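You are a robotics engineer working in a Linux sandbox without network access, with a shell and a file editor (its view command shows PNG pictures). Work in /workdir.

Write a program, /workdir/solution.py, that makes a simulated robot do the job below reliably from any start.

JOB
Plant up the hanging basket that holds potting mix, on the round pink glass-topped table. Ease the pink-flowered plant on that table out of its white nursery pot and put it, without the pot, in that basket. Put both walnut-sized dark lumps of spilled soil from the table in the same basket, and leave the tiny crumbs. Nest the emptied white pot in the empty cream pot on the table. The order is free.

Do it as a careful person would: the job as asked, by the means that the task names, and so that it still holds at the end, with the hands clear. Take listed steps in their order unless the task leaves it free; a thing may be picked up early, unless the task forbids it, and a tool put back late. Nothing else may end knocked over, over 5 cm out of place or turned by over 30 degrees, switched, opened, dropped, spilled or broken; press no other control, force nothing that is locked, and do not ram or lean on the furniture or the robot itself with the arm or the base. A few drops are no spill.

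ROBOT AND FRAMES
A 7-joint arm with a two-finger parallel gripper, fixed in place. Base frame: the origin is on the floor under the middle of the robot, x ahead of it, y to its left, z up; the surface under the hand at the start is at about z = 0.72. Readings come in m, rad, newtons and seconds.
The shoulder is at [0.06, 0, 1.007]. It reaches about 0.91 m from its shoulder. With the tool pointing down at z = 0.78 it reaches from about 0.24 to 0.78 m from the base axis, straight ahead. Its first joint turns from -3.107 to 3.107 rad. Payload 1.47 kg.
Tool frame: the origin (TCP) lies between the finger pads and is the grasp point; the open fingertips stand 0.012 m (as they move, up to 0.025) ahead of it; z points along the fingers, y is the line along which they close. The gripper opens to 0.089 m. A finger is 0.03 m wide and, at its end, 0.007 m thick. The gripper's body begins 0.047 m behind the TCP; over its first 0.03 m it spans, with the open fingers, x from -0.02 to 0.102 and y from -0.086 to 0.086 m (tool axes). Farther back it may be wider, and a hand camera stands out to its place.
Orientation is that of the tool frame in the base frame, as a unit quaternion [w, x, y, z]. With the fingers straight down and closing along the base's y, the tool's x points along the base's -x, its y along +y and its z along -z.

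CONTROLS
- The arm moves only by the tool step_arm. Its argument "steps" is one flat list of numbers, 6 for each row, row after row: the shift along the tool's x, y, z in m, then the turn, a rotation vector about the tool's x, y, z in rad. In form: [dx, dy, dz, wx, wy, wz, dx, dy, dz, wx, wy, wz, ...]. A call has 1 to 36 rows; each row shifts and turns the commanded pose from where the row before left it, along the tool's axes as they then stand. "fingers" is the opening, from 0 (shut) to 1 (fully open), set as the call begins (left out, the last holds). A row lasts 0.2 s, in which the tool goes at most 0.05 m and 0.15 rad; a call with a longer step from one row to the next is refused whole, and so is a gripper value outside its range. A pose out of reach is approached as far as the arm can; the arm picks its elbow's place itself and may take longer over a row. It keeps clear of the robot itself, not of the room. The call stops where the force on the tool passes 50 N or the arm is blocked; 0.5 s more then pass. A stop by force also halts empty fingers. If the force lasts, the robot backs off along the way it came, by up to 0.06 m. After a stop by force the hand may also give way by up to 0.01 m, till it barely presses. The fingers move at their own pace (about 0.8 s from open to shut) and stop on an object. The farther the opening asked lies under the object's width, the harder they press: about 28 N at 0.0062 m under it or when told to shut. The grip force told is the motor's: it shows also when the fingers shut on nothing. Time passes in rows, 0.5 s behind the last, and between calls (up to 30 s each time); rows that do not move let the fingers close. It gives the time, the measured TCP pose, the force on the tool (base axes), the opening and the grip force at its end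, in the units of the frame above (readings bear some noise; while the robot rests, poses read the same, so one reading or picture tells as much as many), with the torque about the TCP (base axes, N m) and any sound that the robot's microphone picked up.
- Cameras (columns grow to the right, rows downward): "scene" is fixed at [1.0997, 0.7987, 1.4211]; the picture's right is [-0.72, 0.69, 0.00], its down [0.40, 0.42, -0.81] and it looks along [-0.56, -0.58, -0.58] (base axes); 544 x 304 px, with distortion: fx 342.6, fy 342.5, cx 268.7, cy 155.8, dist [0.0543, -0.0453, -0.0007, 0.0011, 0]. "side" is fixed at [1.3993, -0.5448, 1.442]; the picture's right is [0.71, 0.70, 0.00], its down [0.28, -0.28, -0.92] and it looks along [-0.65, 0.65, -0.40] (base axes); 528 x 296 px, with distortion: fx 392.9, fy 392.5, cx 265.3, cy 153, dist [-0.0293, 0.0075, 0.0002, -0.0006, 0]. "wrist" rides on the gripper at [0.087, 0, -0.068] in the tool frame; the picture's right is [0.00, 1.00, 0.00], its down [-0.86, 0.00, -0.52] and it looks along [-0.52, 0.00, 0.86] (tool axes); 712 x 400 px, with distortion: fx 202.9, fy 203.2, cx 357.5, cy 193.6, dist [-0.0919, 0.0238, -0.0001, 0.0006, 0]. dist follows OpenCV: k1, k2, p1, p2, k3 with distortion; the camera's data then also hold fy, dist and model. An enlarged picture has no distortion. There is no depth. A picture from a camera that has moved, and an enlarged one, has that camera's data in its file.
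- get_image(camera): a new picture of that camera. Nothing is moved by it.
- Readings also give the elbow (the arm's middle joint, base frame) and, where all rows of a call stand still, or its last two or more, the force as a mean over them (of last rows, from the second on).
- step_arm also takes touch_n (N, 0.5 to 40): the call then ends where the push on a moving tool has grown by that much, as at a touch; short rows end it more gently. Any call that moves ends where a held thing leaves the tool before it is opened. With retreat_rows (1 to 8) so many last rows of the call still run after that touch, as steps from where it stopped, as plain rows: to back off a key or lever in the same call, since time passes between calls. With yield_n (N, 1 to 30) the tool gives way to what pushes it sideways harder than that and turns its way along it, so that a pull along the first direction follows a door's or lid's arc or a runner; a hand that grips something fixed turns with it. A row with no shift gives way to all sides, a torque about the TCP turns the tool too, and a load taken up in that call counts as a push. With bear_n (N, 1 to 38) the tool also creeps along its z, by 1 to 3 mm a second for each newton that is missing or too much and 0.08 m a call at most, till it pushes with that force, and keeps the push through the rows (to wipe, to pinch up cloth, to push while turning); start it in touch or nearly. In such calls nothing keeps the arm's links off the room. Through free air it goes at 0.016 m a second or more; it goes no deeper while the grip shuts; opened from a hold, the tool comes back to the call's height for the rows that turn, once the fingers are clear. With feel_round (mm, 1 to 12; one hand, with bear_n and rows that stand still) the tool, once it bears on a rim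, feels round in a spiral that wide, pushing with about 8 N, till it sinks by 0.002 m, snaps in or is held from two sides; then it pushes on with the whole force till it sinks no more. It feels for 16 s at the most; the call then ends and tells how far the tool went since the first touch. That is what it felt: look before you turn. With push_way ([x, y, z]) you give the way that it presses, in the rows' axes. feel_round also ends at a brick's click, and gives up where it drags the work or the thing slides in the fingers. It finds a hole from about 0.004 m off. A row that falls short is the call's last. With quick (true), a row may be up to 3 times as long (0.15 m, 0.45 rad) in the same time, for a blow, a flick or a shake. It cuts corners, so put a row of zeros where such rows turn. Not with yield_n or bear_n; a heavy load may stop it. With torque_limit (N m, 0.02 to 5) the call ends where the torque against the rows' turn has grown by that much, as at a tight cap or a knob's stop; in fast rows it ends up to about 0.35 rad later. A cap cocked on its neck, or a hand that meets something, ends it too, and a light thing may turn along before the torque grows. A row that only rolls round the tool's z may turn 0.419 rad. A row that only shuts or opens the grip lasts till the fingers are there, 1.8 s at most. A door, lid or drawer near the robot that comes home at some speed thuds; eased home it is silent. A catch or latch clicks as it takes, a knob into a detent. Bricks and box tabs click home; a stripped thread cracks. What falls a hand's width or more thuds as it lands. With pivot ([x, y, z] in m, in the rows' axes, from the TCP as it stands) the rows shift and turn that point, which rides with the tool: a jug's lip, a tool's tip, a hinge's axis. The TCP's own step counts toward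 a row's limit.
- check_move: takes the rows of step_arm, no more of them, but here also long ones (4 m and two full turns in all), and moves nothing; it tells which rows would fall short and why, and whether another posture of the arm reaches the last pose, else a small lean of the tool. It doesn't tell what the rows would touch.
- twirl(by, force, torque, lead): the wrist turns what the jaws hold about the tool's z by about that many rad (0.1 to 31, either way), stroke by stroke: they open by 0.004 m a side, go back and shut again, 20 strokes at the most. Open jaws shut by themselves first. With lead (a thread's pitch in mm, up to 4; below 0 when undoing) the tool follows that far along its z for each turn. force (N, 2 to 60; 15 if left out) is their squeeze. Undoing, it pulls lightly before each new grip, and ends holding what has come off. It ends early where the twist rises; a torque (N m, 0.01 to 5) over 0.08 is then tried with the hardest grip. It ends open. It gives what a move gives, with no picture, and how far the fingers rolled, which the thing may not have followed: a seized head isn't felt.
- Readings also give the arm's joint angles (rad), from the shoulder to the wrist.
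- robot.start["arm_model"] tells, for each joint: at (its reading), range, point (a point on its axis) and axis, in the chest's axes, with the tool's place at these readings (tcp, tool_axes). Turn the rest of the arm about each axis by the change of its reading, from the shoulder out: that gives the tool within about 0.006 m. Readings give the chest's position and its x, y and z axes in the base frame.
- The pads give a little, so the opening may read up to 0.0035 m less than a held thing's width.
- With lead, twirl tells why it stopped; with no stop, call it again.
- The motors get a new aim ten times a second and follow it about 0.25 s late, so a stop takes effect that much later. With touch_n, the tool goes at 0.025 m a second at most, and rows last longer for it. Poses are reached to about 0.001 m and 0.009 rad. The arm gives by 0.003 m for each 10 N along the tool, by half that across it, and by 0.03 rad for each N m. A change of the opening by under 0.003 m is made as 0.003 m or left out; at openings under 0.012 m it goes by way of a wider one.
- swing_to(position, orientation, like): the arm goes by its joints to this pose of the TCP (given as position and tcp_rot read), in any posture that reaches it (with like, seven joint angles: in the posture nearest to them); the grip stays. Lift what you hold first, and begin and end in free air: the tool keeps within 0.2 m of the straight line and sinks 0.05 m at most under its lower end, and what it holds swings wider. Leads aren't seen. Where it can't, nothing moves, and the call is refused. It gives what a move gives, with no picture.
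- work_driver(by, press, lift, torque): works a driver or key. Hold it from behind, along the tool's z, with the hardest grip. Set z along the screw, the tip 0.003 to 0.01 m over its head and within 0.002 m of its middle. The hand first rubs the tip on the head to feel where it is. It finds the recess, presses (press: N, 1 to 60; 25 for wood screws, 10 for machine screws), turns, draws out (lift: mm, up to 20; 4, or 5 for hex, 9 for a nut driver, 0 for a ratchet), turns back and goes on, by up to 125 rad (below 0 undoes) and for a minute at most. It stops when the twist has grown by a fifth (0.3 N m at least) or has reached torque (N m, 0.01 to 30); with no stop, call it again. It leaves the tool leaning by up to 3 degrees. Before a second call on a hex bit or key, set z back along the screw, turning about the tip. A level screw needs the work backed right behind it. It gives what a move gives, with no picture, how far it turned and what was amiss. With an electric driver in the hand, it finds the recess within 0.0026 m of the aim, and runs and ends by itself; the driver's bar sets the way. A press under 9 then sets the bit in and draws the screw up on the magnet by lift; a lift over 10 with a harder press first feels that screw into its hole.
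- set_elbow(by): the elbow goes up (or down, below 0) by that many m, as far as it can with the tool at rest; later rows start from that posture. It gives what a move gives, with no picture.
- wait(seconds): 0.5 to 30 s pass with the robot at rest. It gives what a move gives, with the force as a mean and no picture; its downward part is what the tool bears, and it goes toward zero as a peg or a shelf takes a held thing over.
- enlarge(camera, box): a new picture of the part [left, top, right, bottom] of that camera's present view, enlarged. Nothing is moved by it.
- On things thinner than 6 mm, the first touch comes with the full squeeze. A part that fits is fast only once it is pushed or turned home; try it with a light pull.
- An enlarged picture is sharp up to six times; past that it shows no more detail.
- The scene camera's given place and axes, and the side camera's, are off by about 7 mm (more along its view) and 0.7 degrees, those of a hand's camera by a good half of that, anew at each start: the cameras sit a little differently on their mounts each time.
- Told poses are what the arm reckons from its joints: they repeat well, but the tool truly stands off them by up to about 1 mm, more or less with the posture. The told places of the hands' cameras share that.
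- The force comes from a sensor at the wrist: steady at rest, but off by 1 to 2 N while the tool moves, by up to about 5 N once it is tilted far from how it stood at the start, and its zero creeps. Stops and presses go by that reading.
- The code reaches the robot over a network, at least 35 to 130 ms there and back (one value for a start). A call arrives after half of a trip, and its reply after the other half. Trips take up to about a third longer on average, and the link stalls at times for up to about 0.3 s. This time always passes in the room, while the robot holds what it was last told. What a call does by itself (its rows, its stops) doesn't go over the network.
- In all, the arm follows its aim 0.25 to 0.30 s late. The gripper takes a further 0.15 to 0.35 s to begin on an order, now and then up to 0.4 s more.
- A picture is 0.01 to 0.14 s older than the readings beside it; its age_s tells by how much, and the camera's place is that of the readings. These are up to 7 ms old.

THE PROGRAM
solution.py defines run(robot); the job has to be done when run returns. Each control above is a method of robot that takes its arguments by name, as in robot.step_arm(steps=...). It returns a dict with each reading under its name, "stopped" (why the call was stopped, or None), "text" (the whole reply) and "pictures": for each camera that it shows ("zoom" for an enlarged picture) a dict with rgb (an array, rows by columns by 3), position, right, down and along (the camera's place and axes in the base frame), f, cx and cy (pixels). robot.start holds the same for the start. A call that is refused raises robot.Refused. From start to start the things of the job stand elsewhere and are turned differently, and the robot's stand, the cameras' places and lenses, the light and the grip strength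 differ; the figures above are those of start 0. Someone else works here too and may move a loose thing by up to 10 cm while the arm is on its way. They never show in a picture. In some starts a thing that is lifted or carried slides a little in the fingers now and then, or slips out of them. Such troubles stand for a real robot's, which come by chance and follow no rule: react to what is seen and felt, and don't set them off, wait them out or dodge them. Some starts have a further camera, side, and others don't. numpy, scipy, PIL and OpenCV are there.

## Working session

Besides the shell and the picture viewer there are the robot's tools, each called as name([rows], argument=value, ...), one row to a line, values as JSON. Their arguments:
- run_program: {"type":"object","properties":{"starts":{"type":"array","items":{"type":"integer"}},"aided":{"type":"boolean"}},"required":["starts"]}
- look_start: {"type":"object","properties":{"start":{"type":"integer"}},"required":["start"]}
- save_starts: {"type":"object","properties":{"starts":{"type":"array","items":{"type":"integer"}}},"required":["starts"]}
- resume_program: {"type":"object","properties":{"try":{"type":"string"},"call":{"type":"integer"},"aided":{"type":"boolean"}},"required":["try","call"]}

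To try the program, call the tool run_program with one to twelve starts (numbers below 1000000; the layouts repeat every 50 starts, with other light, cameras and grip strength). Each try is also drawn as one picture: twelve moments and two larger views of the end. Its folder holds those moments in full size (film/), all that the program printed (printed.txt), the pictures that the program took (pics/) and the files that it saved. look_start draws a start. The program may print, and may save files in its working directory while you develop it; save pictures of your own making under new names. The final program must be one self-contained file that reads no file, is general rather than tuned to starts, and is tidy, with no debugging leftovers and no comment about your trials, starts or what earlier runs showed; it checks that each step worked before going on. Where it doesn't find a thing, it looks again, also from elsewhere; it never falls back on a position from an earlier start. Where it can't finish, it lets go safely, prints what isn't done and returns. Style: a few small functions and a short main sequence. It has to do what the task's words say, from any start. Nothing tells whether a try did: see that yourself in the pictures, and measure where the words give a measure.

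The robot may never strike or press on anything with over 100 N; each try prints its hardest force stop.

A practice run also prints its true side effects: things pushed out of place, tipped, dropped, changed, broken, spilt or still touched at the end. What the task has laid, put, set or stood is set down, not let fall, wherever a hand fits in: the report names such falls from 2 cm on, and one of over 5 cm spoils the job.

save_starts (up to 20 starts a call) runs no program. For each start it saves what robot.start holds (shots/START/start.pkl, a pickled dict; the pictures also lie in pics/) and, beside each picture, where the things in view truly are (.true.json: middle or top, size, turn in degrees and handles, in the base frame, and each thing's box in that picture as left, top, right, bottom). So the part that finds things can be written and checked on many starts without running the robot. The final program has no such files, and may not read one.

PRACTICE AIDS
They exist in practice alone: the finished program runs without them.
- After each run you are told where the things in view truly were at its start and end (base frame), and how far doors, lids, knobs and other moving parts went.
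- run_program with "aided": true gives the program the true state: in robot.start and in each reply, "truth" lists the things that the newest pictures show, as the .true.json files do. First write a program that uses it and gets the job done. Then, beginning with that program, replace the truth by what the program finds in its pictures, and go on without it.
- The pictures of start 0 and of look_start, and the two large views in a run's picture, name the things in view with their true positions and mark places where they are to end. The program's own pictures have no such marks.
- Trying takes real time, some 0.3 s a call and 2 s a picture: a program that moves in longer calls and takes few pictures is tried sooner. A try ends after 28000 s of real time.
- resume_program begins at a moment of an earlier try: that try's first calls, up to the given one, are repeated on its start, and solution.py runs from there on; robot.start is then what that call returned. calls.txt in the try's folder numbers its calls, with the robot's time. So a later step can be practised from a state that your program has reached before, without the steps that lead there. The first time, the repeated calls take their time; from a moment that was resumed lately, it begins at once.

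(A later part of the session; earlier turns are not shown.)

```bash
cd /workdir; ls; cat b.sh
```

```text
b.sh
ball.py
com.py
e1.py
e10.py
e11.py
e12.py
e13.py
e14.py
e15.py
e16.py
e17.py
e18.py
e19.py
e2.py
e20.py
e21.py
e22.py
e23.py
e24.py
e25.py
e26.py
e27.py
e28.py
e29.py
e3.py
e30.py
e31.py
e32.py
e33.py
e34.py
e35.py
e36.py
e37.py
e38.py
e39.py
e4.py
e40.py
e41.py
e42.py
e5.py
e6.py
e7.py
e8.py
e9.py
hmap.py
kin1.py
kin2.py
kin3.py
lay.py
lib.py
mk.sh
ortho.py
pics
pics.py
place.py
pour.py
runs
shots
show.sh
solution.py
src
st0.py
start0
tools.py
trial.py
trial2.py
v
#!/bin/bash
cd /workdir/src; cat "$@" > ../solution.py; python3 -m pyflakes ../solution.py 2>/dev/null | head; python3 -c "import ast;ast.parse(open('/workdir/solution.py').read())"
```

```bash
cd /workdir/src; wc -l *; cat a_core.py
```

```text
  236 a_core.py
   47 b_truth.py
  265 c_task.py
   40 d_debug.py
    5 e_params.py
   11 p1.py
   24 p2.py
   25 p3.py
  653 total
"""Plant up the hanging basket.

The foliage gives the fingers no hold, so the plant is unpotted as a gardener would: the pot is
tipped over the table and drawn off the root ball, which is then lifted by its sides.
"""
import cv2
import numpy as np
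from scipy.optimize import least_squares
from scipy.spatial.transform import Rotation

UP = np.array([0.0, 0.0, 1.0])
TABLE = 0.72
OPEN = 0.089
POT_FOOT, POT_RIM, POT_HEIGHT = 0.0375, 0.0535, 0.122
BALL_FOOT, BALL_TOP, BALL_HEIGHT = 0.033, 0.0455, 0.105
BASKET_RIM, BASKET_HEIGHT = 0.187, 0.155
TABLE_RADIUS = 0.32
TRAVEL = 1.04


class Setback(Exception):
    """A step did not work; it can be tried again after a new look."""


# ---------------------------------------------------------------- geometry (angles in degrees)

def unit(v):
    return v / np.linalg.norm(v)


def heading(azimuth):
    return np.array([np.cos(np.radians(azimuth)), np.sin(np.radians(azimuth)), 0.0])


def azimuth_of(v):
    return np.degrees(np.arctan2(v[1], v[0]))


def wrapped(angle):
    return (angle + 180) % 360 - 180


def turn(axis, angle):
    return Rotation.from_rotvec(np.radians(angle) * np.asarray(axis, float)).as_matrix()


def at_height(p, z):
    return np.array([p[0], p[1], z])


def apart(a, b):
    return np.hypot(a[0] - b[0], a[1] - b[1])


def tool(azimuth, pitch=0.0, roll=0.0):
    """Fingers down, then raised by pitch towards the azimuth; the camera is behind or below."""
    return turn(UP, azimuth) @ turn([0, 1, 0], 180 - pitch) @ turn(UP, roll)


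def leaning(azimuth, tilt):
    """A thing's axes (forward, left, own up) when it is tipped towards the azimuth."""
    return turn(UP, azimuth) @ turn([0, 1, 0], tilt)


def rotation_vector(matrix):
    return Rotation.from_matrix(matrix).as_rotvec()


# ---------------------------------------------------------------- arm

class Kinematics:
    def __init__(self, start):
        model = start["arm_model"]
        self.zero = np.array(model["at"])
        self.limits = np.array(model["range"])
        self.points = np.array(model["point"]) + start["chest position"]
        self.axes = np.array([unit(np.array(a)) for a in model["axis"]])
        self.tcp = np.array(model["tcp"]) + start["chest position"]
        self.frame = Rotation.from_quat(np.roll(start["tcp_rot"], -1)).as_matrix()

    def forward(self, joints):
        R, t, points, axes = np.eye(3), np.zeros(3), [], []
        turns = Rotation.from_rotvec(self.axes * (joints - self.zero)[:, None]).as_matrix()
        for step, point, axis in zip(turns, self.points, self.axes):
            points.append(R @ point + t)
            axes.append(R @ axis)
            t, R = t + R @ (point - step @ point), R @ step
        return R @ self.tcp + t, R @ self.frame, np.array(points), np.array(axes)

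    def solve(self, joints, p, R, rounds):
        joints, ease = np.array(joints, float), np.array([1, 1, 0.3, 1, 1, 1, 1])
        for _ in range(rounds):
            now, frame, points, axes = self.forward(joints)
            error = np.r_[p - now, 0.3 * rotation_vector(R @ frame.T)]
            J = np.vstack([np.cross(axes, now - points).T, 0.3 * axes.T]) * ease
            step = ease * (J.T @ np.linalg.solve(J @ J.T + 1e-4 * np.eye(6), error))
            joints += step * min(1, 0.4 / max(np.abs(step).max(), 1e-9))
        return joints, np.linalg.norm(error)

    def reaches(self, p, R):
        """Whether the pose lies well inside the range of the elbow-up arm."""
        joints = np.array([np.arctan2(p[1], p[0]), 0.4, 0, 1.7, 0, 1.05, 0])
        _, frame, _, _ = self.forward(joints)
        joints[6] = swing_and_twist(frame, R)[1]
        joints, error = self.solve(joints, p, R, 16)
        joints[6] = np.radians(wrapped(np.degrees(joints[6])))
        room = np.minimum(joints - self.limits[:, 0], self.limits[:, 1] - joints)
        return error < 0.002 and room.min() > 0.15 and room[6] > 0.45 and joints[3] > 0.75


def swing_and_twist(R0, R1):
    """The turn from R0 to R1 as a swing of the tool's z and a twist about it (rad)."""
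    normal = np.cross(R0[:, 2], R1[:, 2])
    size = np.linalg.norm(normal)
    swing = normal / max(size, 1e-9) * np.arctan2(size, R0[:, 2] @ R1[:, 2])
    return swing, rotation_vector((Rotation.from_rotvec(swing).as_matrix() @ R0).T @ R1)[2]


class Arm:
    def __init__(self, robot):
        self.robot = robot
        self.kinematics = Kinematics(robot.start)
        self.read(robot.start)

    def read(self, reply):
        self.p = np.array(reply["position"])
        self.R = Rotation.from_quat(np.roll(reply["tcp_rot"], -1)).as_matrix()
        self.joints = np.array(reply["joint angles"])
        self.force = np.array(reply["ft_force"])
        self.torque = np.array(reply["wrist_torque"])
        self.width, self.squeeze = reply["grip_width"], reply["finger_force"]

    def rows(self, poses, step, sweep):
        """Short rows through the poses; the wrist rolls the way that avoids its stop."""
        p0, R0, joints, rows = self.p, self.R, self.joints, []
        for p1, R1 in poses:
            swing, twist = swing_and_twist(R0, R1)

            def pose(s):
                swung = Rotation.from_rotvec(s * swing).as_matrix() @ R0
                return p0 + s * (p1 - p0), swung @ turn(UP, np.degrees(s * twist))

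            for s in np.linspace(0, 1, 7)[1:]:
                joints, _ = self.kinematics.solve(joints, *pose(s), 2)
            if abs(joints[6]) > np.pi + 0.1 and abs(twist) > 0.3:
                other_way = 2 * np.pi * np.sign(joints[6])
                twist, joints[6] = twist - other_way, joints[6] - other_way
            angle = np.hypot(np.linalg.norm(swing), twist)
            count = int(max(np.linalg.norm(p1 - p0) / step, angle / sweep)) + 1
            way = [pose(s) for s in np.linspace(0, 1, count + 1)]
            rows += [np.r_[Ra.T @ (pb - pa), rotation_vector(Ra.T @ Rb)]
                     for (pa, Ra), (pb, Rb) in zip(way, way[1:])]
            p0, R0 = p1, R1
        return np.array(rows)

    def follow(self, poses, step=0.04, sweep=0.13, **options):
        """Move through the poses. Returns whether a touch that was asked for ended the move."""
        rows = self.rows(poses, step, sweep)
        for first in range(0, len(rows), 36):
            reply = self.robot.step_arm(steps=rows[first:first + 36].ravel().tolist(), **options)
            self.read(reply)
            if reply["stopped"]:
                if "touch_n" in options and "changed by" in reply["stopped"]:
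                    return True
                raise Setback(reply["stopped"])
        p, R = poses[-1]
        if np.linalg.norm(self.p - p) > 0.012 or np.linalg.norm(rotation_vector(self.R.T @ R)) > 0.08:
            raise Setback("the arm fell short")
        return False

    def go(self, p, R=None, **options):
        return self.follow([(np.array(p), self.R if R is None else R)], **options)

    def grip(self, width):
        before, self.asked = self.width, width
        self.read(self.robot.step_arm(steps=[0.0] * 6, fingers=float(np.clip(width / OPEN, 0, 1))))
        if abs(self.width - before) < 0.0015 < abs(self.width - width):
            self.rest()

    def close_until(self, force, start, least):
        """Close in small steps till the pads press that hard; returns whether they do."""
        for width in np.arange(start, least, -0.0032):
            self.grip(width)
            if self.squeeze > force:
                return True
        return False

    def rest(self, seconds=0.5):
        self.read(self.robot.wait(seconds=seconds))

    def travel(self, p, R, **options):
        """Rise above everything on the table, cross over, and come down to the pose."""
        def above(place):
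            return at_height(place * min(1, 0.66 / np.hypot(*place[:2])), max(TRAVEL, p[2]))

        way = [(above(self.p), self.R)] if self.p[2] < TRAVEL - 0.02 else []
        self.follow(way + [(above(p), R), (p, R)], **options)


# ---------------------------------------------------------------- room for the hand

def hand_balls(width):
    """Balls (x, y, z, radius in the tool frame) that cover the hand and its camera."""
    y = width / 2
    pairs = [(0, y, 0.003, 0.016), (0, y + 0.015, -0.03, 0.02), (0, 0.03 + 0.8 * y, -0.06, 0.021)]
    return np.array(pairs + [(x, -y, z, r) for x, y, z, r in pairs] + [
        (0, 0, -0.065, 0.03), (0, 0, -0.11, 0.055), (0, 0, -0.16, 0.055), (0, 0, -0.21, 0.055),
        (0.05, 0, -0.085, 0.018), (0.087, 0, -0.075, 0.022)])


def clearance(poses, width, obstacles):
    """The least gap between the hand and upright rings (middle, radii from-to, heights from-to)."""
    balls = hand_balls(width)
    points = np.vstack([p + balls[:, :3] @ R.T for p, R in poses])
    radii, gap = np.tile(balls[:, 3], len(poses)), np.inf
    for middle, inner, outer, low, high in obstacles:
        r, z = np.linalg.norm(points[:, :2] - middle[:2], axis=1), points[:, 2] - TABLE
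        out = np.array([np.maximum(inner - r if inner else -1, r - outer), np.maximum(low - z, z - high)])
        distance = np.linalg.norm(np.maximum(out, 0), axis=0) + np.minimum(out.max(axis=0), 0)
        gap = min(gap, (distance - radii).min())
    return gap


def best_way(arm, ways, width, obstacles, enough=0.015):
    """Of (cost, poses) pairs, the reachable poses with the most room and then the least cost."""
    def rank(way):
        return way[0] - 1000 * min(clearance(way[1], width, obstacles), enough)

    for _, poses in sorted(ways, key=rank):
        if all(arm.kinematics.reaches(*pose) for pose in (poses[0], poses[-1])):
            return poses
    raise Setback("out of reach")


def backed_off(p, R, distances):
    return [(p - d * R[:, 2], R) for d in distances]
```

```bash
cd /workdir/src; cat b_truth.py c_task.py d_debug.py e_params.py
```

```text
class Sight:
    def __init__(s, robot, arm):
        s.robot, s.arm = robot, arm
    def all(s, *need):
        T = {}
        for cam in ('side', 'scene', 'wrist'):
            s.robot.get_image(camera=cam)
            for t in s.robot.last['truth']: T[t['name'], tuple(t['centre'])] = t
            if need and all(sum(k[0] == n for k in T) >= c for n, c in need): break
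        return list(T.values())
    def named(s, n, c=1): return [t for t in s.all((n, c)) if t['name'] == n]
    def survey(s):
        T = s.all(); g = lambda n: at_height([t for t in T if t['name'] == n][0]['centre'], TABLE)
        return dict(basket=g('planted hanging basket'), white=g('pink calibrachoa nursery pot'), cream=g('spare nursery pot'))
    def clods(s): return [np.array(t['centre']) for t in s.named('soil clod', 2) if 0.7 < t['centre'][2] < 0.75]
    def pot(s, which):
        t = s.named({'white': 'pink calibrachoa nursery pot', 'cream': 'spare nursery pot'}[which])[0]
        if t['tilt'] > 15: raise RuntimeError('pot lies')
        return at_height(t['centre'], t['centre'][2] - 0.061)
    def ball(s):
        T = s.all(('pink calibrachoa plant', 1), ('pink calibrachoa shoots', 4))
        pl = [t for t in T if t['name'] == 'pink calibrachoa plant'][0]; sh = [t for t in T if t['name'] == 'pink calibrachoa shoots']
        c = np.array(pl['centre']); ax = [np.array(t['axis']) for t in sh]
        A = unit(max((np.cross(x, y) for x in ax for y in ax), key=np.linalg.norm)); A *= np.sign(A @ (np.array(sh[0]['pivot']) - c))
        t = min(sh, key=lambda t: (np.array(t['centre']) - c) @ A); d = np.array(t['pivot']) - c
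        e = unit(np.cross(t['axis'], A)); br = turn(A, 20) @ (e * np.sign(e @ d)); top = unit(UP - A * A[2])
        ang = np.degrees(np.arctan2(br @ np.cross(top, A), br @ top)); log('BALL', c, np.round(A, 2), 'branch', round(ang))
        return c - 0.0525 * A, A, ang
    def snap(s, tag, box=None):
        r = s.robot.enlarge(camera='wrist', box=box) if box else s.robot.get_image(camera='wrist')
        pic = list(r['pictures'].values())[0]; T = {(t['name'], tuple(t['centre'])): t for t in r['truth']}
        others = {}
        for cam in ('side', 'scene')[:1 + (tag in ('after', 'end', 'nested'))]:
            try: q = s.robot.get_image(camera=cam)
            except s.robot.Refused: continue
            others[cam] = q['pictures'][cam]
            for t in q['truth']: T[t['name'], tuple(t['centre'])] = t
        import pickle; s.count = getattr(s, 'count', 0) + 1
        pickle.dump(dict(tag=tag, pic=pic, truth=list(T.values()), p=s.arm.p, R=s.arm.R, width=s.arm.width, torque=s.arm.torque, force=s.arm.force, others=others), open('snap%02d_%s.pkl' % (s.count, tag), 'wb'))
    def tour(s, job):
        middle = job.places['white'] + 0.18 * heading(job.ahead - 10.7); radial = azimuth_of(middle)
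        for k, (distance, angle, look, pitch) in enumerate(((0.2, 180, 0, 0), (0.2, -115, 80, 0), (0.1, 110, -80, 0))):
            s.arm.travel(at_height(middle + distance * heading(radial + angle), 1.08), tool(radial + look, pitch), fingers=1.0)
            s.snap('tour%d' % k)
            if k == 1: s.snap('zoom', [178, 40, 534, 240])


# ---------------------------------------------------------------- the job

class Job:
    def __init__(self, robot):
        self.arm = Arm(robot)
        self.sight = Sight(robot, self.arm)
        self.places = self.sight.survey()
        self.ahead = azimuth_of(self.places["basket"] - self.places["white"])
        self.lane = azimuth_of(self.places["basket"]) + 42
        self.foliage = [(self.places["white"], 0, *ring) for ring in ((0.085, 0.122, 0.25), (0.105, 0.135, 0.215), (0.125, 0.145, 0.18))]

    def spot(self, distance, angle):
        return self.places["basket"] + distance * heading(self.ahead + angle)

    def obstacles(self, *but):
        basket = self.places["basket"]
        rings = [(basket, 0.165, 0.192, 0.13, 0.157), (basket, 0.14, 0.175, 0.09, 0.13), (basket, 0, 0.15, 0, 0.06)]
        rings += [(self.places[name], 0, *ring) for name in ("white", "cream") if name not in but
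                  for ring in ((0.046, 0, 0.07), (POT_RIM, 0.07, POT_HEIGHT))]
        return rings + self.foliage


def move_clod(job, clod, number):
    arm = job.arm
    ways = [(abs(pitch) / 4, backed_off(at_height(clod, TABLE + 0.0255 + 0.00012 * abs(pitch)), tool(azimuth, pitch), (0.2, 0.15, 0.12, 0.09, 0.06, 0.03, 0)))
            for azimuth in range(0, 360, 10) for pitch in range(-32, 33, 8)]
    way = best_way(arm, ways, 0.066, job.obstacles(), 0.01)
    log('CLOD', clod, 'clear', clearance(way, 0.066, job.obstacles()), 'z', way[0][1][:, 2], 'x', way[0][1][:, 0])
    arm.travel(*way[0], fingers=0.066 / OPEN)
    arm.go(*way[4])
    job.sight.snap('clod')
    if min(apart(c, clod) for c in job.sight.clods()) > 0.005:
        arm.go(*way[0])
        raise Setback("the clod has moved")
    arm.go(*way[-1], step=0.012)
    if not arm.close_until(2.5, 0.053, 0.02):
        arm.grip(0.066)
        arm.go(*way[0])
        raise Setback("missed the clod")
    arm.go(arm.p + 0.006 * UP, step=0.004)
    if arm.squeeze < 2.5:
        arm.grip(arm.asked - 0.0032)
    middle, R = job.spot(0.28, 205), arm.R
    low = at_height(arm.p, TABLE + 0.065)
    ways = [(-s, [(low + t * (at_height(middle, low[2]) - low), R) for t in np.linspace(0, s, 6)]
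             + [(low + s * (at_height(middle, low[2]) - low) + rise * UP, R) for rise in (0.05, 0.1, 0.14)])
            for s in np.linspace(0, 1, 6)]
    arm.follow(best_way(arm, ways, 0.05, job.obstacles(), 0.004), step=0.03)
    ways = [(abs(pitch) / 10 + abs(wrapped(azimuth - azimuth_of(-R[:, 0]))) / 100,
             [(at_height(job.places["basket"] + 0.098 * heading(job.lane + 78 + 36 * number), z), tool(azimuth, pitch)) for z in (0.93, 0.88, 0.825)])
            for azimuth in range(0, 360, 15) for pitch in (0, 12, 24, -12, -24)]
    drop = best_way(arm, ways, 0.055, job.obstacles(), 0.008)
    log('DROP', drop[-1][0], 'clear', clearance(drop, 0.055, job.obstacles()), 'z', drop[0][1][:, 2], 'x', drop[0][1][:, 0])
    arm.go(at_height(job.spot(0.21, 205), 0.93), tool(azimuth_of(-arm.R[:, 0])), step=0.03)
    arm.follow(drop[:2], step=0.03)
    job.sight.snap('drop')
    for _ in range(2):
        if not arm.go(at_height(arm.p, 0.8), step=0.004, touch_n=1.2):
            log('NO TOUCH')
        arm.rest(1)
    arm.grip(arm.width + 0.01)
    arm.go(*drop[0])


def held(place, axes, point, grasp):
    """The tool pose that brings a point (forward, up) of a held thing with these axes to a place."""
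    offset, frame = grasp
    return place + axes @ (offset - [point[0], 0, point[1]]), axes @ frame


def side_grasp(forward, up, dip, roll, azimuth=0):
    return forward * heading(azimuth) + up * UP, tool(azimuth, 90 - dip, roll)


def take_pot(job):
    arm = job.arm
    azimuth = job.ahead + 90
    u = heading(azimuth)

    def pose(back, rise, dip, roll=0):
        return job.places["white"] - back * u + (0.038 + rise) * UP, tool(azimuth, 90 - dip, 180 + roll)

    job.places["white"] = job.sight.pot("white")
    arm.travel(*pose(0.19, 0.29, 90), fingers=0.0)
    arm.follow([pose(0.19, 0.12, 35, 25), pose(0.15, 0.03, 17, 50)])
    job.sight.snap('potted')
    if apart(job.sight.pot("white"), job.places["white"]) > 0.005:
        arm.follow([pose(0.19, 0.12, 35, 25), pose(0.19, 0.29, 90)])
        raise Setback("the pot has moved")
    arm.follow([pose(0.075, 0.005, 17, 50), pose(0.075, 0, 12)], step=0.02, sweep=0.08)
    arm.grip(OPEN)
    arm.go(*pose(0.03, 0, 12), step=0.004)
    arm.go(*pose(-0.01, 0, 12), step=0.0012)
    arm.grip(0.078)
    job.sight.snap('held0')
    arm.go(arm.p + 0.02 * UP, step=0.01)


def pour(job):
    arm = job.arm
    grasp = side_grasp(-0.006, 0.036, 7.5, 180, HAND)
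    spot, azimuth = job.spot(0.443, 194.5), job.ahead + 25
    u = heading(azimuth)

    def mouth(along, rise, tilt):
        return held(spot + along * u + rise * UP, leaning(azimuth, tilt), (POT_RIM, POT_HEIGHT), grasp)

    def tipped(s):
        axes = leaning(azimuth + (65 - HAND) * (1 - s), 5 + 53 * s)
        return held(spot + 0.02 * UP, axes, (POT_FOOT, 0), grasp)

    arm.go(*tipped(0), step=0.02, sweep=0.08)
    job.sight.snap('held1')
    arm.follow([tipped(s) for s in np.linspace(0, 1, 9)[1:]])
    job.sight.snap('held2')
    for along, rise, tilt in POUR:
        arm.go(*mouth(along, rise, tilt), step=0.004, sweep=0.04)
    job.sight.snap('held3')
    foot, axis, _ = job.sight.ball()
    job.foliage = [(foot + 0.17 * axis, 0, 0.11, 0, 0.22)]


def stand_pot(job):
    arm = job.arm
    grasp = side_grasp(-0.008, 0.04, 8, 180)
    spot, azimuth = job.spot(0.404, 215.8), job.ahead + 60
    u = heading(azimuth)
    arm.go(*held(spot + 0.15 * heading(azimuth + 135) + 0.07 * UP, leaning(azimuth - 25, 55) @ turn(UP, HAND * 0.7), (0, 0), grasp))
    arm.follow([held(spot - 0.03 * u + 0.03 * UP, leaning(azimuth, 4), (0, 0), grasp),
                held(spot + 0.02 * UP, leaning(azimuth, 4), (0, 0), grasp)])
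    job.sight.snap('held4')
    arm.go(arm.p - 0.035 * UP, step=0.004, touch_n=2)
    arm.grip(OPEN)
    start, R = arm.p, tool(azimuth, 72, 180)
    arm.go(start - 0.008 * u - 0.008 * UP, R, step=0.004)
    arm.go(start - 0.09 * u - 0.008 * UP, R, step=0.008)
    job.sight.snap('stood')
    arm.go(start - 0.12 * u + 0.2 * UP, tool(azimuth, 30, 180))
    job.sight.snap('after')
    job.places["white"] = spot


def rim_pose(foot, side, flip, rise=0.0):
    """The pinch on the wall of a pot at the given side, the pads parallel to the wall."""
    R = turn(heading(side + 90), 7) @ tool(side + 90 * flip)
    return foot + (POT_RIM - 0.0025) * heading(side) + (POT_HEIGHT - 0.002 + rise) * UP, R


def carry_pot(job, name, target, depth):
    arm = job.arm
    foot = job.places[name] = job.sight.pot(name)
    ways = [(abs(wrapped(side - azimuth_of(-foot))) / 90, [rim_pose(foot, side, flip, rise) for rise in (0.14, 0.07, 0.025, 0)])
            for side in range(0, 360, 15) for flip in (1, -1)]
    way = best_way(arm, ways, 0.03, job.obstacles(name), 0.025)
    side = azimuth_of(way[-1][0] - foot)
    flip = np.sign(heading(side + 90) @ -way[-1][1][:, 0])
    log('RIM', side, flip, clearance(way, 0.03, job.obstacles(name)))
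    arm.travel(*way[0], fingers=0.35)
    arm.go(*way[2])
    job.sight.snap('rim')
    if apart(job.sight.pot(name), foot) > 0.005:
        raise Setback("the pot has moved")
    arm.go(*way[3], step=0.006)
    arm.grip(0.012)
    arm.grip(0)
    arm.go(*way[0], step=0.025)
    target = job.places["cream"] = job.sight.pot("cream")
    ways = [(abs(wrapped(other - side)) / 30 + abs(wrapped(other - azimuth_of(-target))) / 20, [rim_pose(target, other, flip, rise) for rise in (0.14, 0.07, 0.03)])
            for other in range(0, 360, 15)]
    way = best_way(arm, ways, 0.02, job.obstacles("white", "cream"), 0.025)
    arm.go(*way[0], step=0.025, sweep=0.1)
    job.sight.snap('over')
    if apart(job.sight.pot("cream"), target) > 0.005:
        log('CREAM MOVED')
    arm.go(*way[1], step=0.02)
    arm.go(arm.p - 0.06 * UP, step=0.004, touch_n=3)
    arm.grip(0.02)
    arm.go(arm.p - 0.1 * arm.R[:, 2])
    job.sight.snap('nested')
    job.places["white"] = target


def take_ball(job):
    arm = job.arm
    foot, axis, branch = job.sight.ball()
    lean = 0 if abs(branch) > 85 else -np.sign(branch) * min(38, 85 - abs(branch))
    forward = -turn(-axis, lean) @ unit(UP - axis * axis[2])
    axes = np.column_stack([forward, np.cross(axis, forward), axis])

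    def pose(forward, up):
        return held(foot, axes, (0, 0), side_grasp(forward, up, DIP, 0))

    arm.travel(*pose(-0.11, 0.01), fingers=1.0)
    job.sight.snap('ball')
    if np.linalg.norm(job.sight.ball()[0] - foot) > 0.005:
        raise Setback("the plant has moved")
    arm.go(*pose(-0.045, 0.012), step=0.015)
    job.sight.snap('ball2')
    arm.follow([pose(-0.005, 0.025), pose(-0.004, 0.045), pose(-0.004, GH + 0.008)], step=0.007)
    arm.close_until(14, 0.083, 0.06)
    job.sight.snap('ballheld')
    return axes


def plant(job, axes):
    arm = job.arm
    grasp = side_grasp(-0.004, GH, DIP, 0)
    p0, R0 = arm.p, arm.R
    hinge, tilt = unit(np.cross(axes[:, 2], UP)), np.degrees(np.arccos(axes[2, 2]))
    arm.follow([(p0 + 0.1 * s * UP, turn(hinge, s * tilt) @ R0) for s in np.linspace(0, 0.95, 16)[1:]])
    azimuth = job.lane
    u = heading(azimuth)
    spot = job.places["basket"] + OFF * u
    upright = leaning(azimuth, TH)
    arm.go(*held(at_height(arm.p, 0.905), upright, (0, 0), grasp), step=0.02)
    arm.go(*held(at_height(spot, 0.905), upright, (0, 0), grasp), step=0.025)
    arm.go(*held(at_height(spot, 0.85), upright, (0, 0), grasp), step=0.012)
    job.sight.snap('ballover')
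    for _ in range(2):
        arm.go(at_height(arm.p, 0.865), step=0.003, touch_n=PRESS)
        arm.rest()
    start = arm.p
    arm.grip(OPEN)
    for back, rise, dip in EXIT:
        arm.go(start - back * u + rise * UP, tool(azimuth, 90 - DIP - TH - dip), step=0.007, sweep=0.05)
    arm.rest(2)
    job.sight.snap('end')
    job.sight.ball()


def attempt(step, *arguments):
    for _ in range(4):
        try:
            return step(*arguments)
        except Setback as why:
            log('SETBACK', why)
            if 'moved' not in str(why): raise


def main(robot):
    job = Job(robot)
    job.sight.tour(job)
    for _ in range(7):
        clods = job.sight.clods()
        if not clods:
            break
        try:
            move_clod(job, max(clods, key=lambda c: apart(c, job.places["white"])), 2 - len(clods))
        except Setback as why:
            log('SETBACK', why)
            job.arm.go(at_height(job.arm.p, max(job.arm.p[2], 0.95)))
    log('PHASE pot')
    attempt(take_pot, job)
    log('PHASE pour')
    pour(job)
    log('PHASE stand')
    stand_pot(job)
    log('PHASE nest')
    attempt(carry_pot, job, "white", None, 0)
    log('PHASE ball')
    axes = attempt(take_ball, job)
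    log('PHASE plant')
    plant(job, axes)


LOG = open('log.txt', 'w')
np.set_printoptions(precision=3, suppress=True, linewidth=200)
def log(*a): print(*a, file=LOG, flush=True)
SHORT = {'pink calibrachoa plant': 'pl', 'pink calibrachoa nursery pot': 'pot', 'spare nursery pot': 'cr', 'planted hanging basket': 'bk', 'soil clod': 'cl', 'plant food jar': 'jar', 'plant label': 'lab'}
KEYS = {'stopped', 'text', 'time_s', 'position', 'tcp_rot', 'ft_force', 'wrist_torque', 'grip_width', 'finger_force', 'joint angles', 'elbow', 'chest position', 'chest axes', 'pictures', 'arm_model', 'truth', 'taken'}
class Spy:
    def __init__(s, robot):
        s.robot = robot; s.start = dict(robot.start); s.start.setdefault('arm_model', None); s.last = robot.start; s.Refused = robot.Refused; s.seen = {}; s.n = 0
    def __getattr__(s, name):
        def call(**k):
            r = s.last = getattr(s.robot, name)(**k); s.n += 1; ch = []
            for t in r.get('truth', []):
                if t['name'] in SHORT:
                    key = SHORT[t['name']] + ('%d' % (t['size'][0] * 1000) if t['name'] == 'soil clod' else '')
                    v = np.r_[t['centre'], t['tilt'] / 1000, t['yaw'] / 3000]
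                    if key not in s.seen or np.abs(v - s.seen[key]).max() > 0.0025:
                        s.seen[key] = v; ch.append('%s(%d %d %d t%d y%d)' % (key, *np.round(v[:3] * 1000), t['tilt'], t['yaw']))
            sh = [t for t in r.get('truth', []) if t['name'] == 'pink calibrachoa shoots']
            bent = sorted(int(t['now']) for t in sh if abs(t['now']) > 11)
            if bent: ch.append('sh%s' % bent)
            ch += ['%s=%s' % (k, str(r[k])[:60]) for k in r if k not in KEYS and not k.startswith('joints allow') and 'times' not in k and k != 'mean force' and not k.startswith('stopped')]
            if 'position' in r:
                log(s.n, '(%d %d %d)' % tuple(np.round(np.array(r['position']) * 1000)), 'F%.0f,%.0f,%.0f' % tuple(r['ft_force']), 'w%.1f/%.0f' % (r['grip_width'] * 1000, r['finger_force']), 'j %.1f %.1f %.1f' % tuple(np.array(r['joint angles'])[[0, 2, 6]]), (r['stopped'] or '')[8:44], *[r[k] for k in r if 'sound' in k], *ch)
            elif ch: log(s.n, name, *ch)
            return r
        return call
def run(robot):
    global NO
    NO = STARTS.get((round(robot.start['position'][0], 3), round(robot.start['position'][1], 3)))
    globals().update(params(NO)); log('START', NO, OFF, TH, list(robot.start['pictures']))
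    try: globals().get('probe', main)(Spy(robot))
    except Exception as e:
        import traceback; log(traceback.format_exc()[-600:]); print('EXC', repr(e)[:90])
STARTS= {(0.338, 0.413): 0, (0.377, 0.272): 1, (0.359, -0.105): 2, (0.373, 0.01): 3, (0.213, 0.411): 4, (0.387, 0.055): 5, (0.391, -0.043): 6, (0.364, 0.018): 7, (0.366, 0.139): 8, (0.294, 0.126): 9, (0.291, 0.36): 10, (0.336, 0.415): 11, (0.44, 0.185): 12, (0.335, 0.143): 13, (0.417, 0.25): 14, (0.354, -0.101): 15, (0.39, -0.028): 16, (0.38, -0.043): 17, (0.361, 0.152): 18, (0.383, -0.08): 19, (0.397, 0.253): 20, (0.303, 0.103): 21, (0.381, 0.075): 22, (0.313, 0.215): 23, (0.185, 0.307): 24, (0.374, 0.273): 25, (0.394, 0.033): 26, (0.346, 0.406): 27, (0.251, 0.441): 28, (0.388, 0.005): 29, (0.368, 0.31): 30, (0.188, 0.413): 31, (0.352, 0.267): 32, (0.377, 0.105): 33, (0.377, 0.378): 34, (0.383, -0.083): 35, (0.216, 0.423): 36, (0.12, 0.447): 37, (0.384, 0.079): 38, (0.372, 0.121): 39, (0.22, 0.411): 40, (0.474, 0.246): 41, (0.249, 0.333): 42, (0.438, 0.176): 43, (0.344, 0.246): 44, (0.356, 0.398): 45, (0.409, 0.051): 46, (0.383, -0.021): 47, (0.36, 0.155): 48, (0.372, 0.275): 49}
ST0={'arm_model': {'at': [0.97564, 0.08762, 0.00279, 1.50901, -0.00105, 1.54601, -2.16386], 'range': [[-3.05433, 3.05433], [-2.02458, 2.05949], [-3.05433, 3.05433], [-0.05236, 3.15905], [-3.05433, 3.05433], [-1.65806, 3.10669], [-3.05433, 3.05433]], 'point': [[0.06, 0.0, 0.0], [0.06, 0.0, 0.0], [0.0744, 0.0212, 0.2919], [0.1036, 0.0646, 0.2873], [0.2959, 0.3503, 0.3559], [0.2959, 0.3503, 0.3559], [0.3383, 0.4132, 0.2589]], 'axis': [[0.0, 0.0, 1.0], [-0.8281, 0.5606, 0.0], [0.049, 0.0724, 0.9962], [-0.8296, 0.5583, 0.0002], [0.5582, 0.8293, -0.0258], [-0.8296, 0.5583, -0.0008], [0.0002, -0.0012, -1.0]], 'slides': [False, False, False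, False, False, False, False], 'tcp': [0.3383, 0.413, 0.1091], 'tool_axes': [[-1.0, -0.0006, -0.0002], [-0.0006, 1.0, -0.0012], [0.0002, -0.0012, -1.0]]}, 'chest position': [-0.0001, -0.0, 1.0069], 'position': [0.3382, 0.4131, 1.116], 'tcp_rot': [0.0, -0.001, 1.0, -0.001]}

_K = Kinematics
def Kinematics(start): return _K(start if start['time_s'] == 0 else ST0)
def params(n):
    n = n or 0
    return dict(DIP=13, GH=0.064, OFF=(0.1, 0.085)[n % 2], TH=(3, 6)[n // 2 % 2], PRESS=5, HAND=35,
                POUR=((0.116, 0.04, 80), (0.11, 0.05, 95), (0.095, 0.052, 106), (0.07, 0.05, 106), (0.04, 0.042, 106), (0.03, 0.024, 103), (0.018, 0.009, 100), (-0.025, 0.007, 99), (-0.04, 0.03, 97)),
                EXIT=((0.045, 0.002, 0), (0.075, 0.012, 6), (0.11, 0.03, 15), (0.145, 0.06, 25), (0.16, 0.2, 35)))
```

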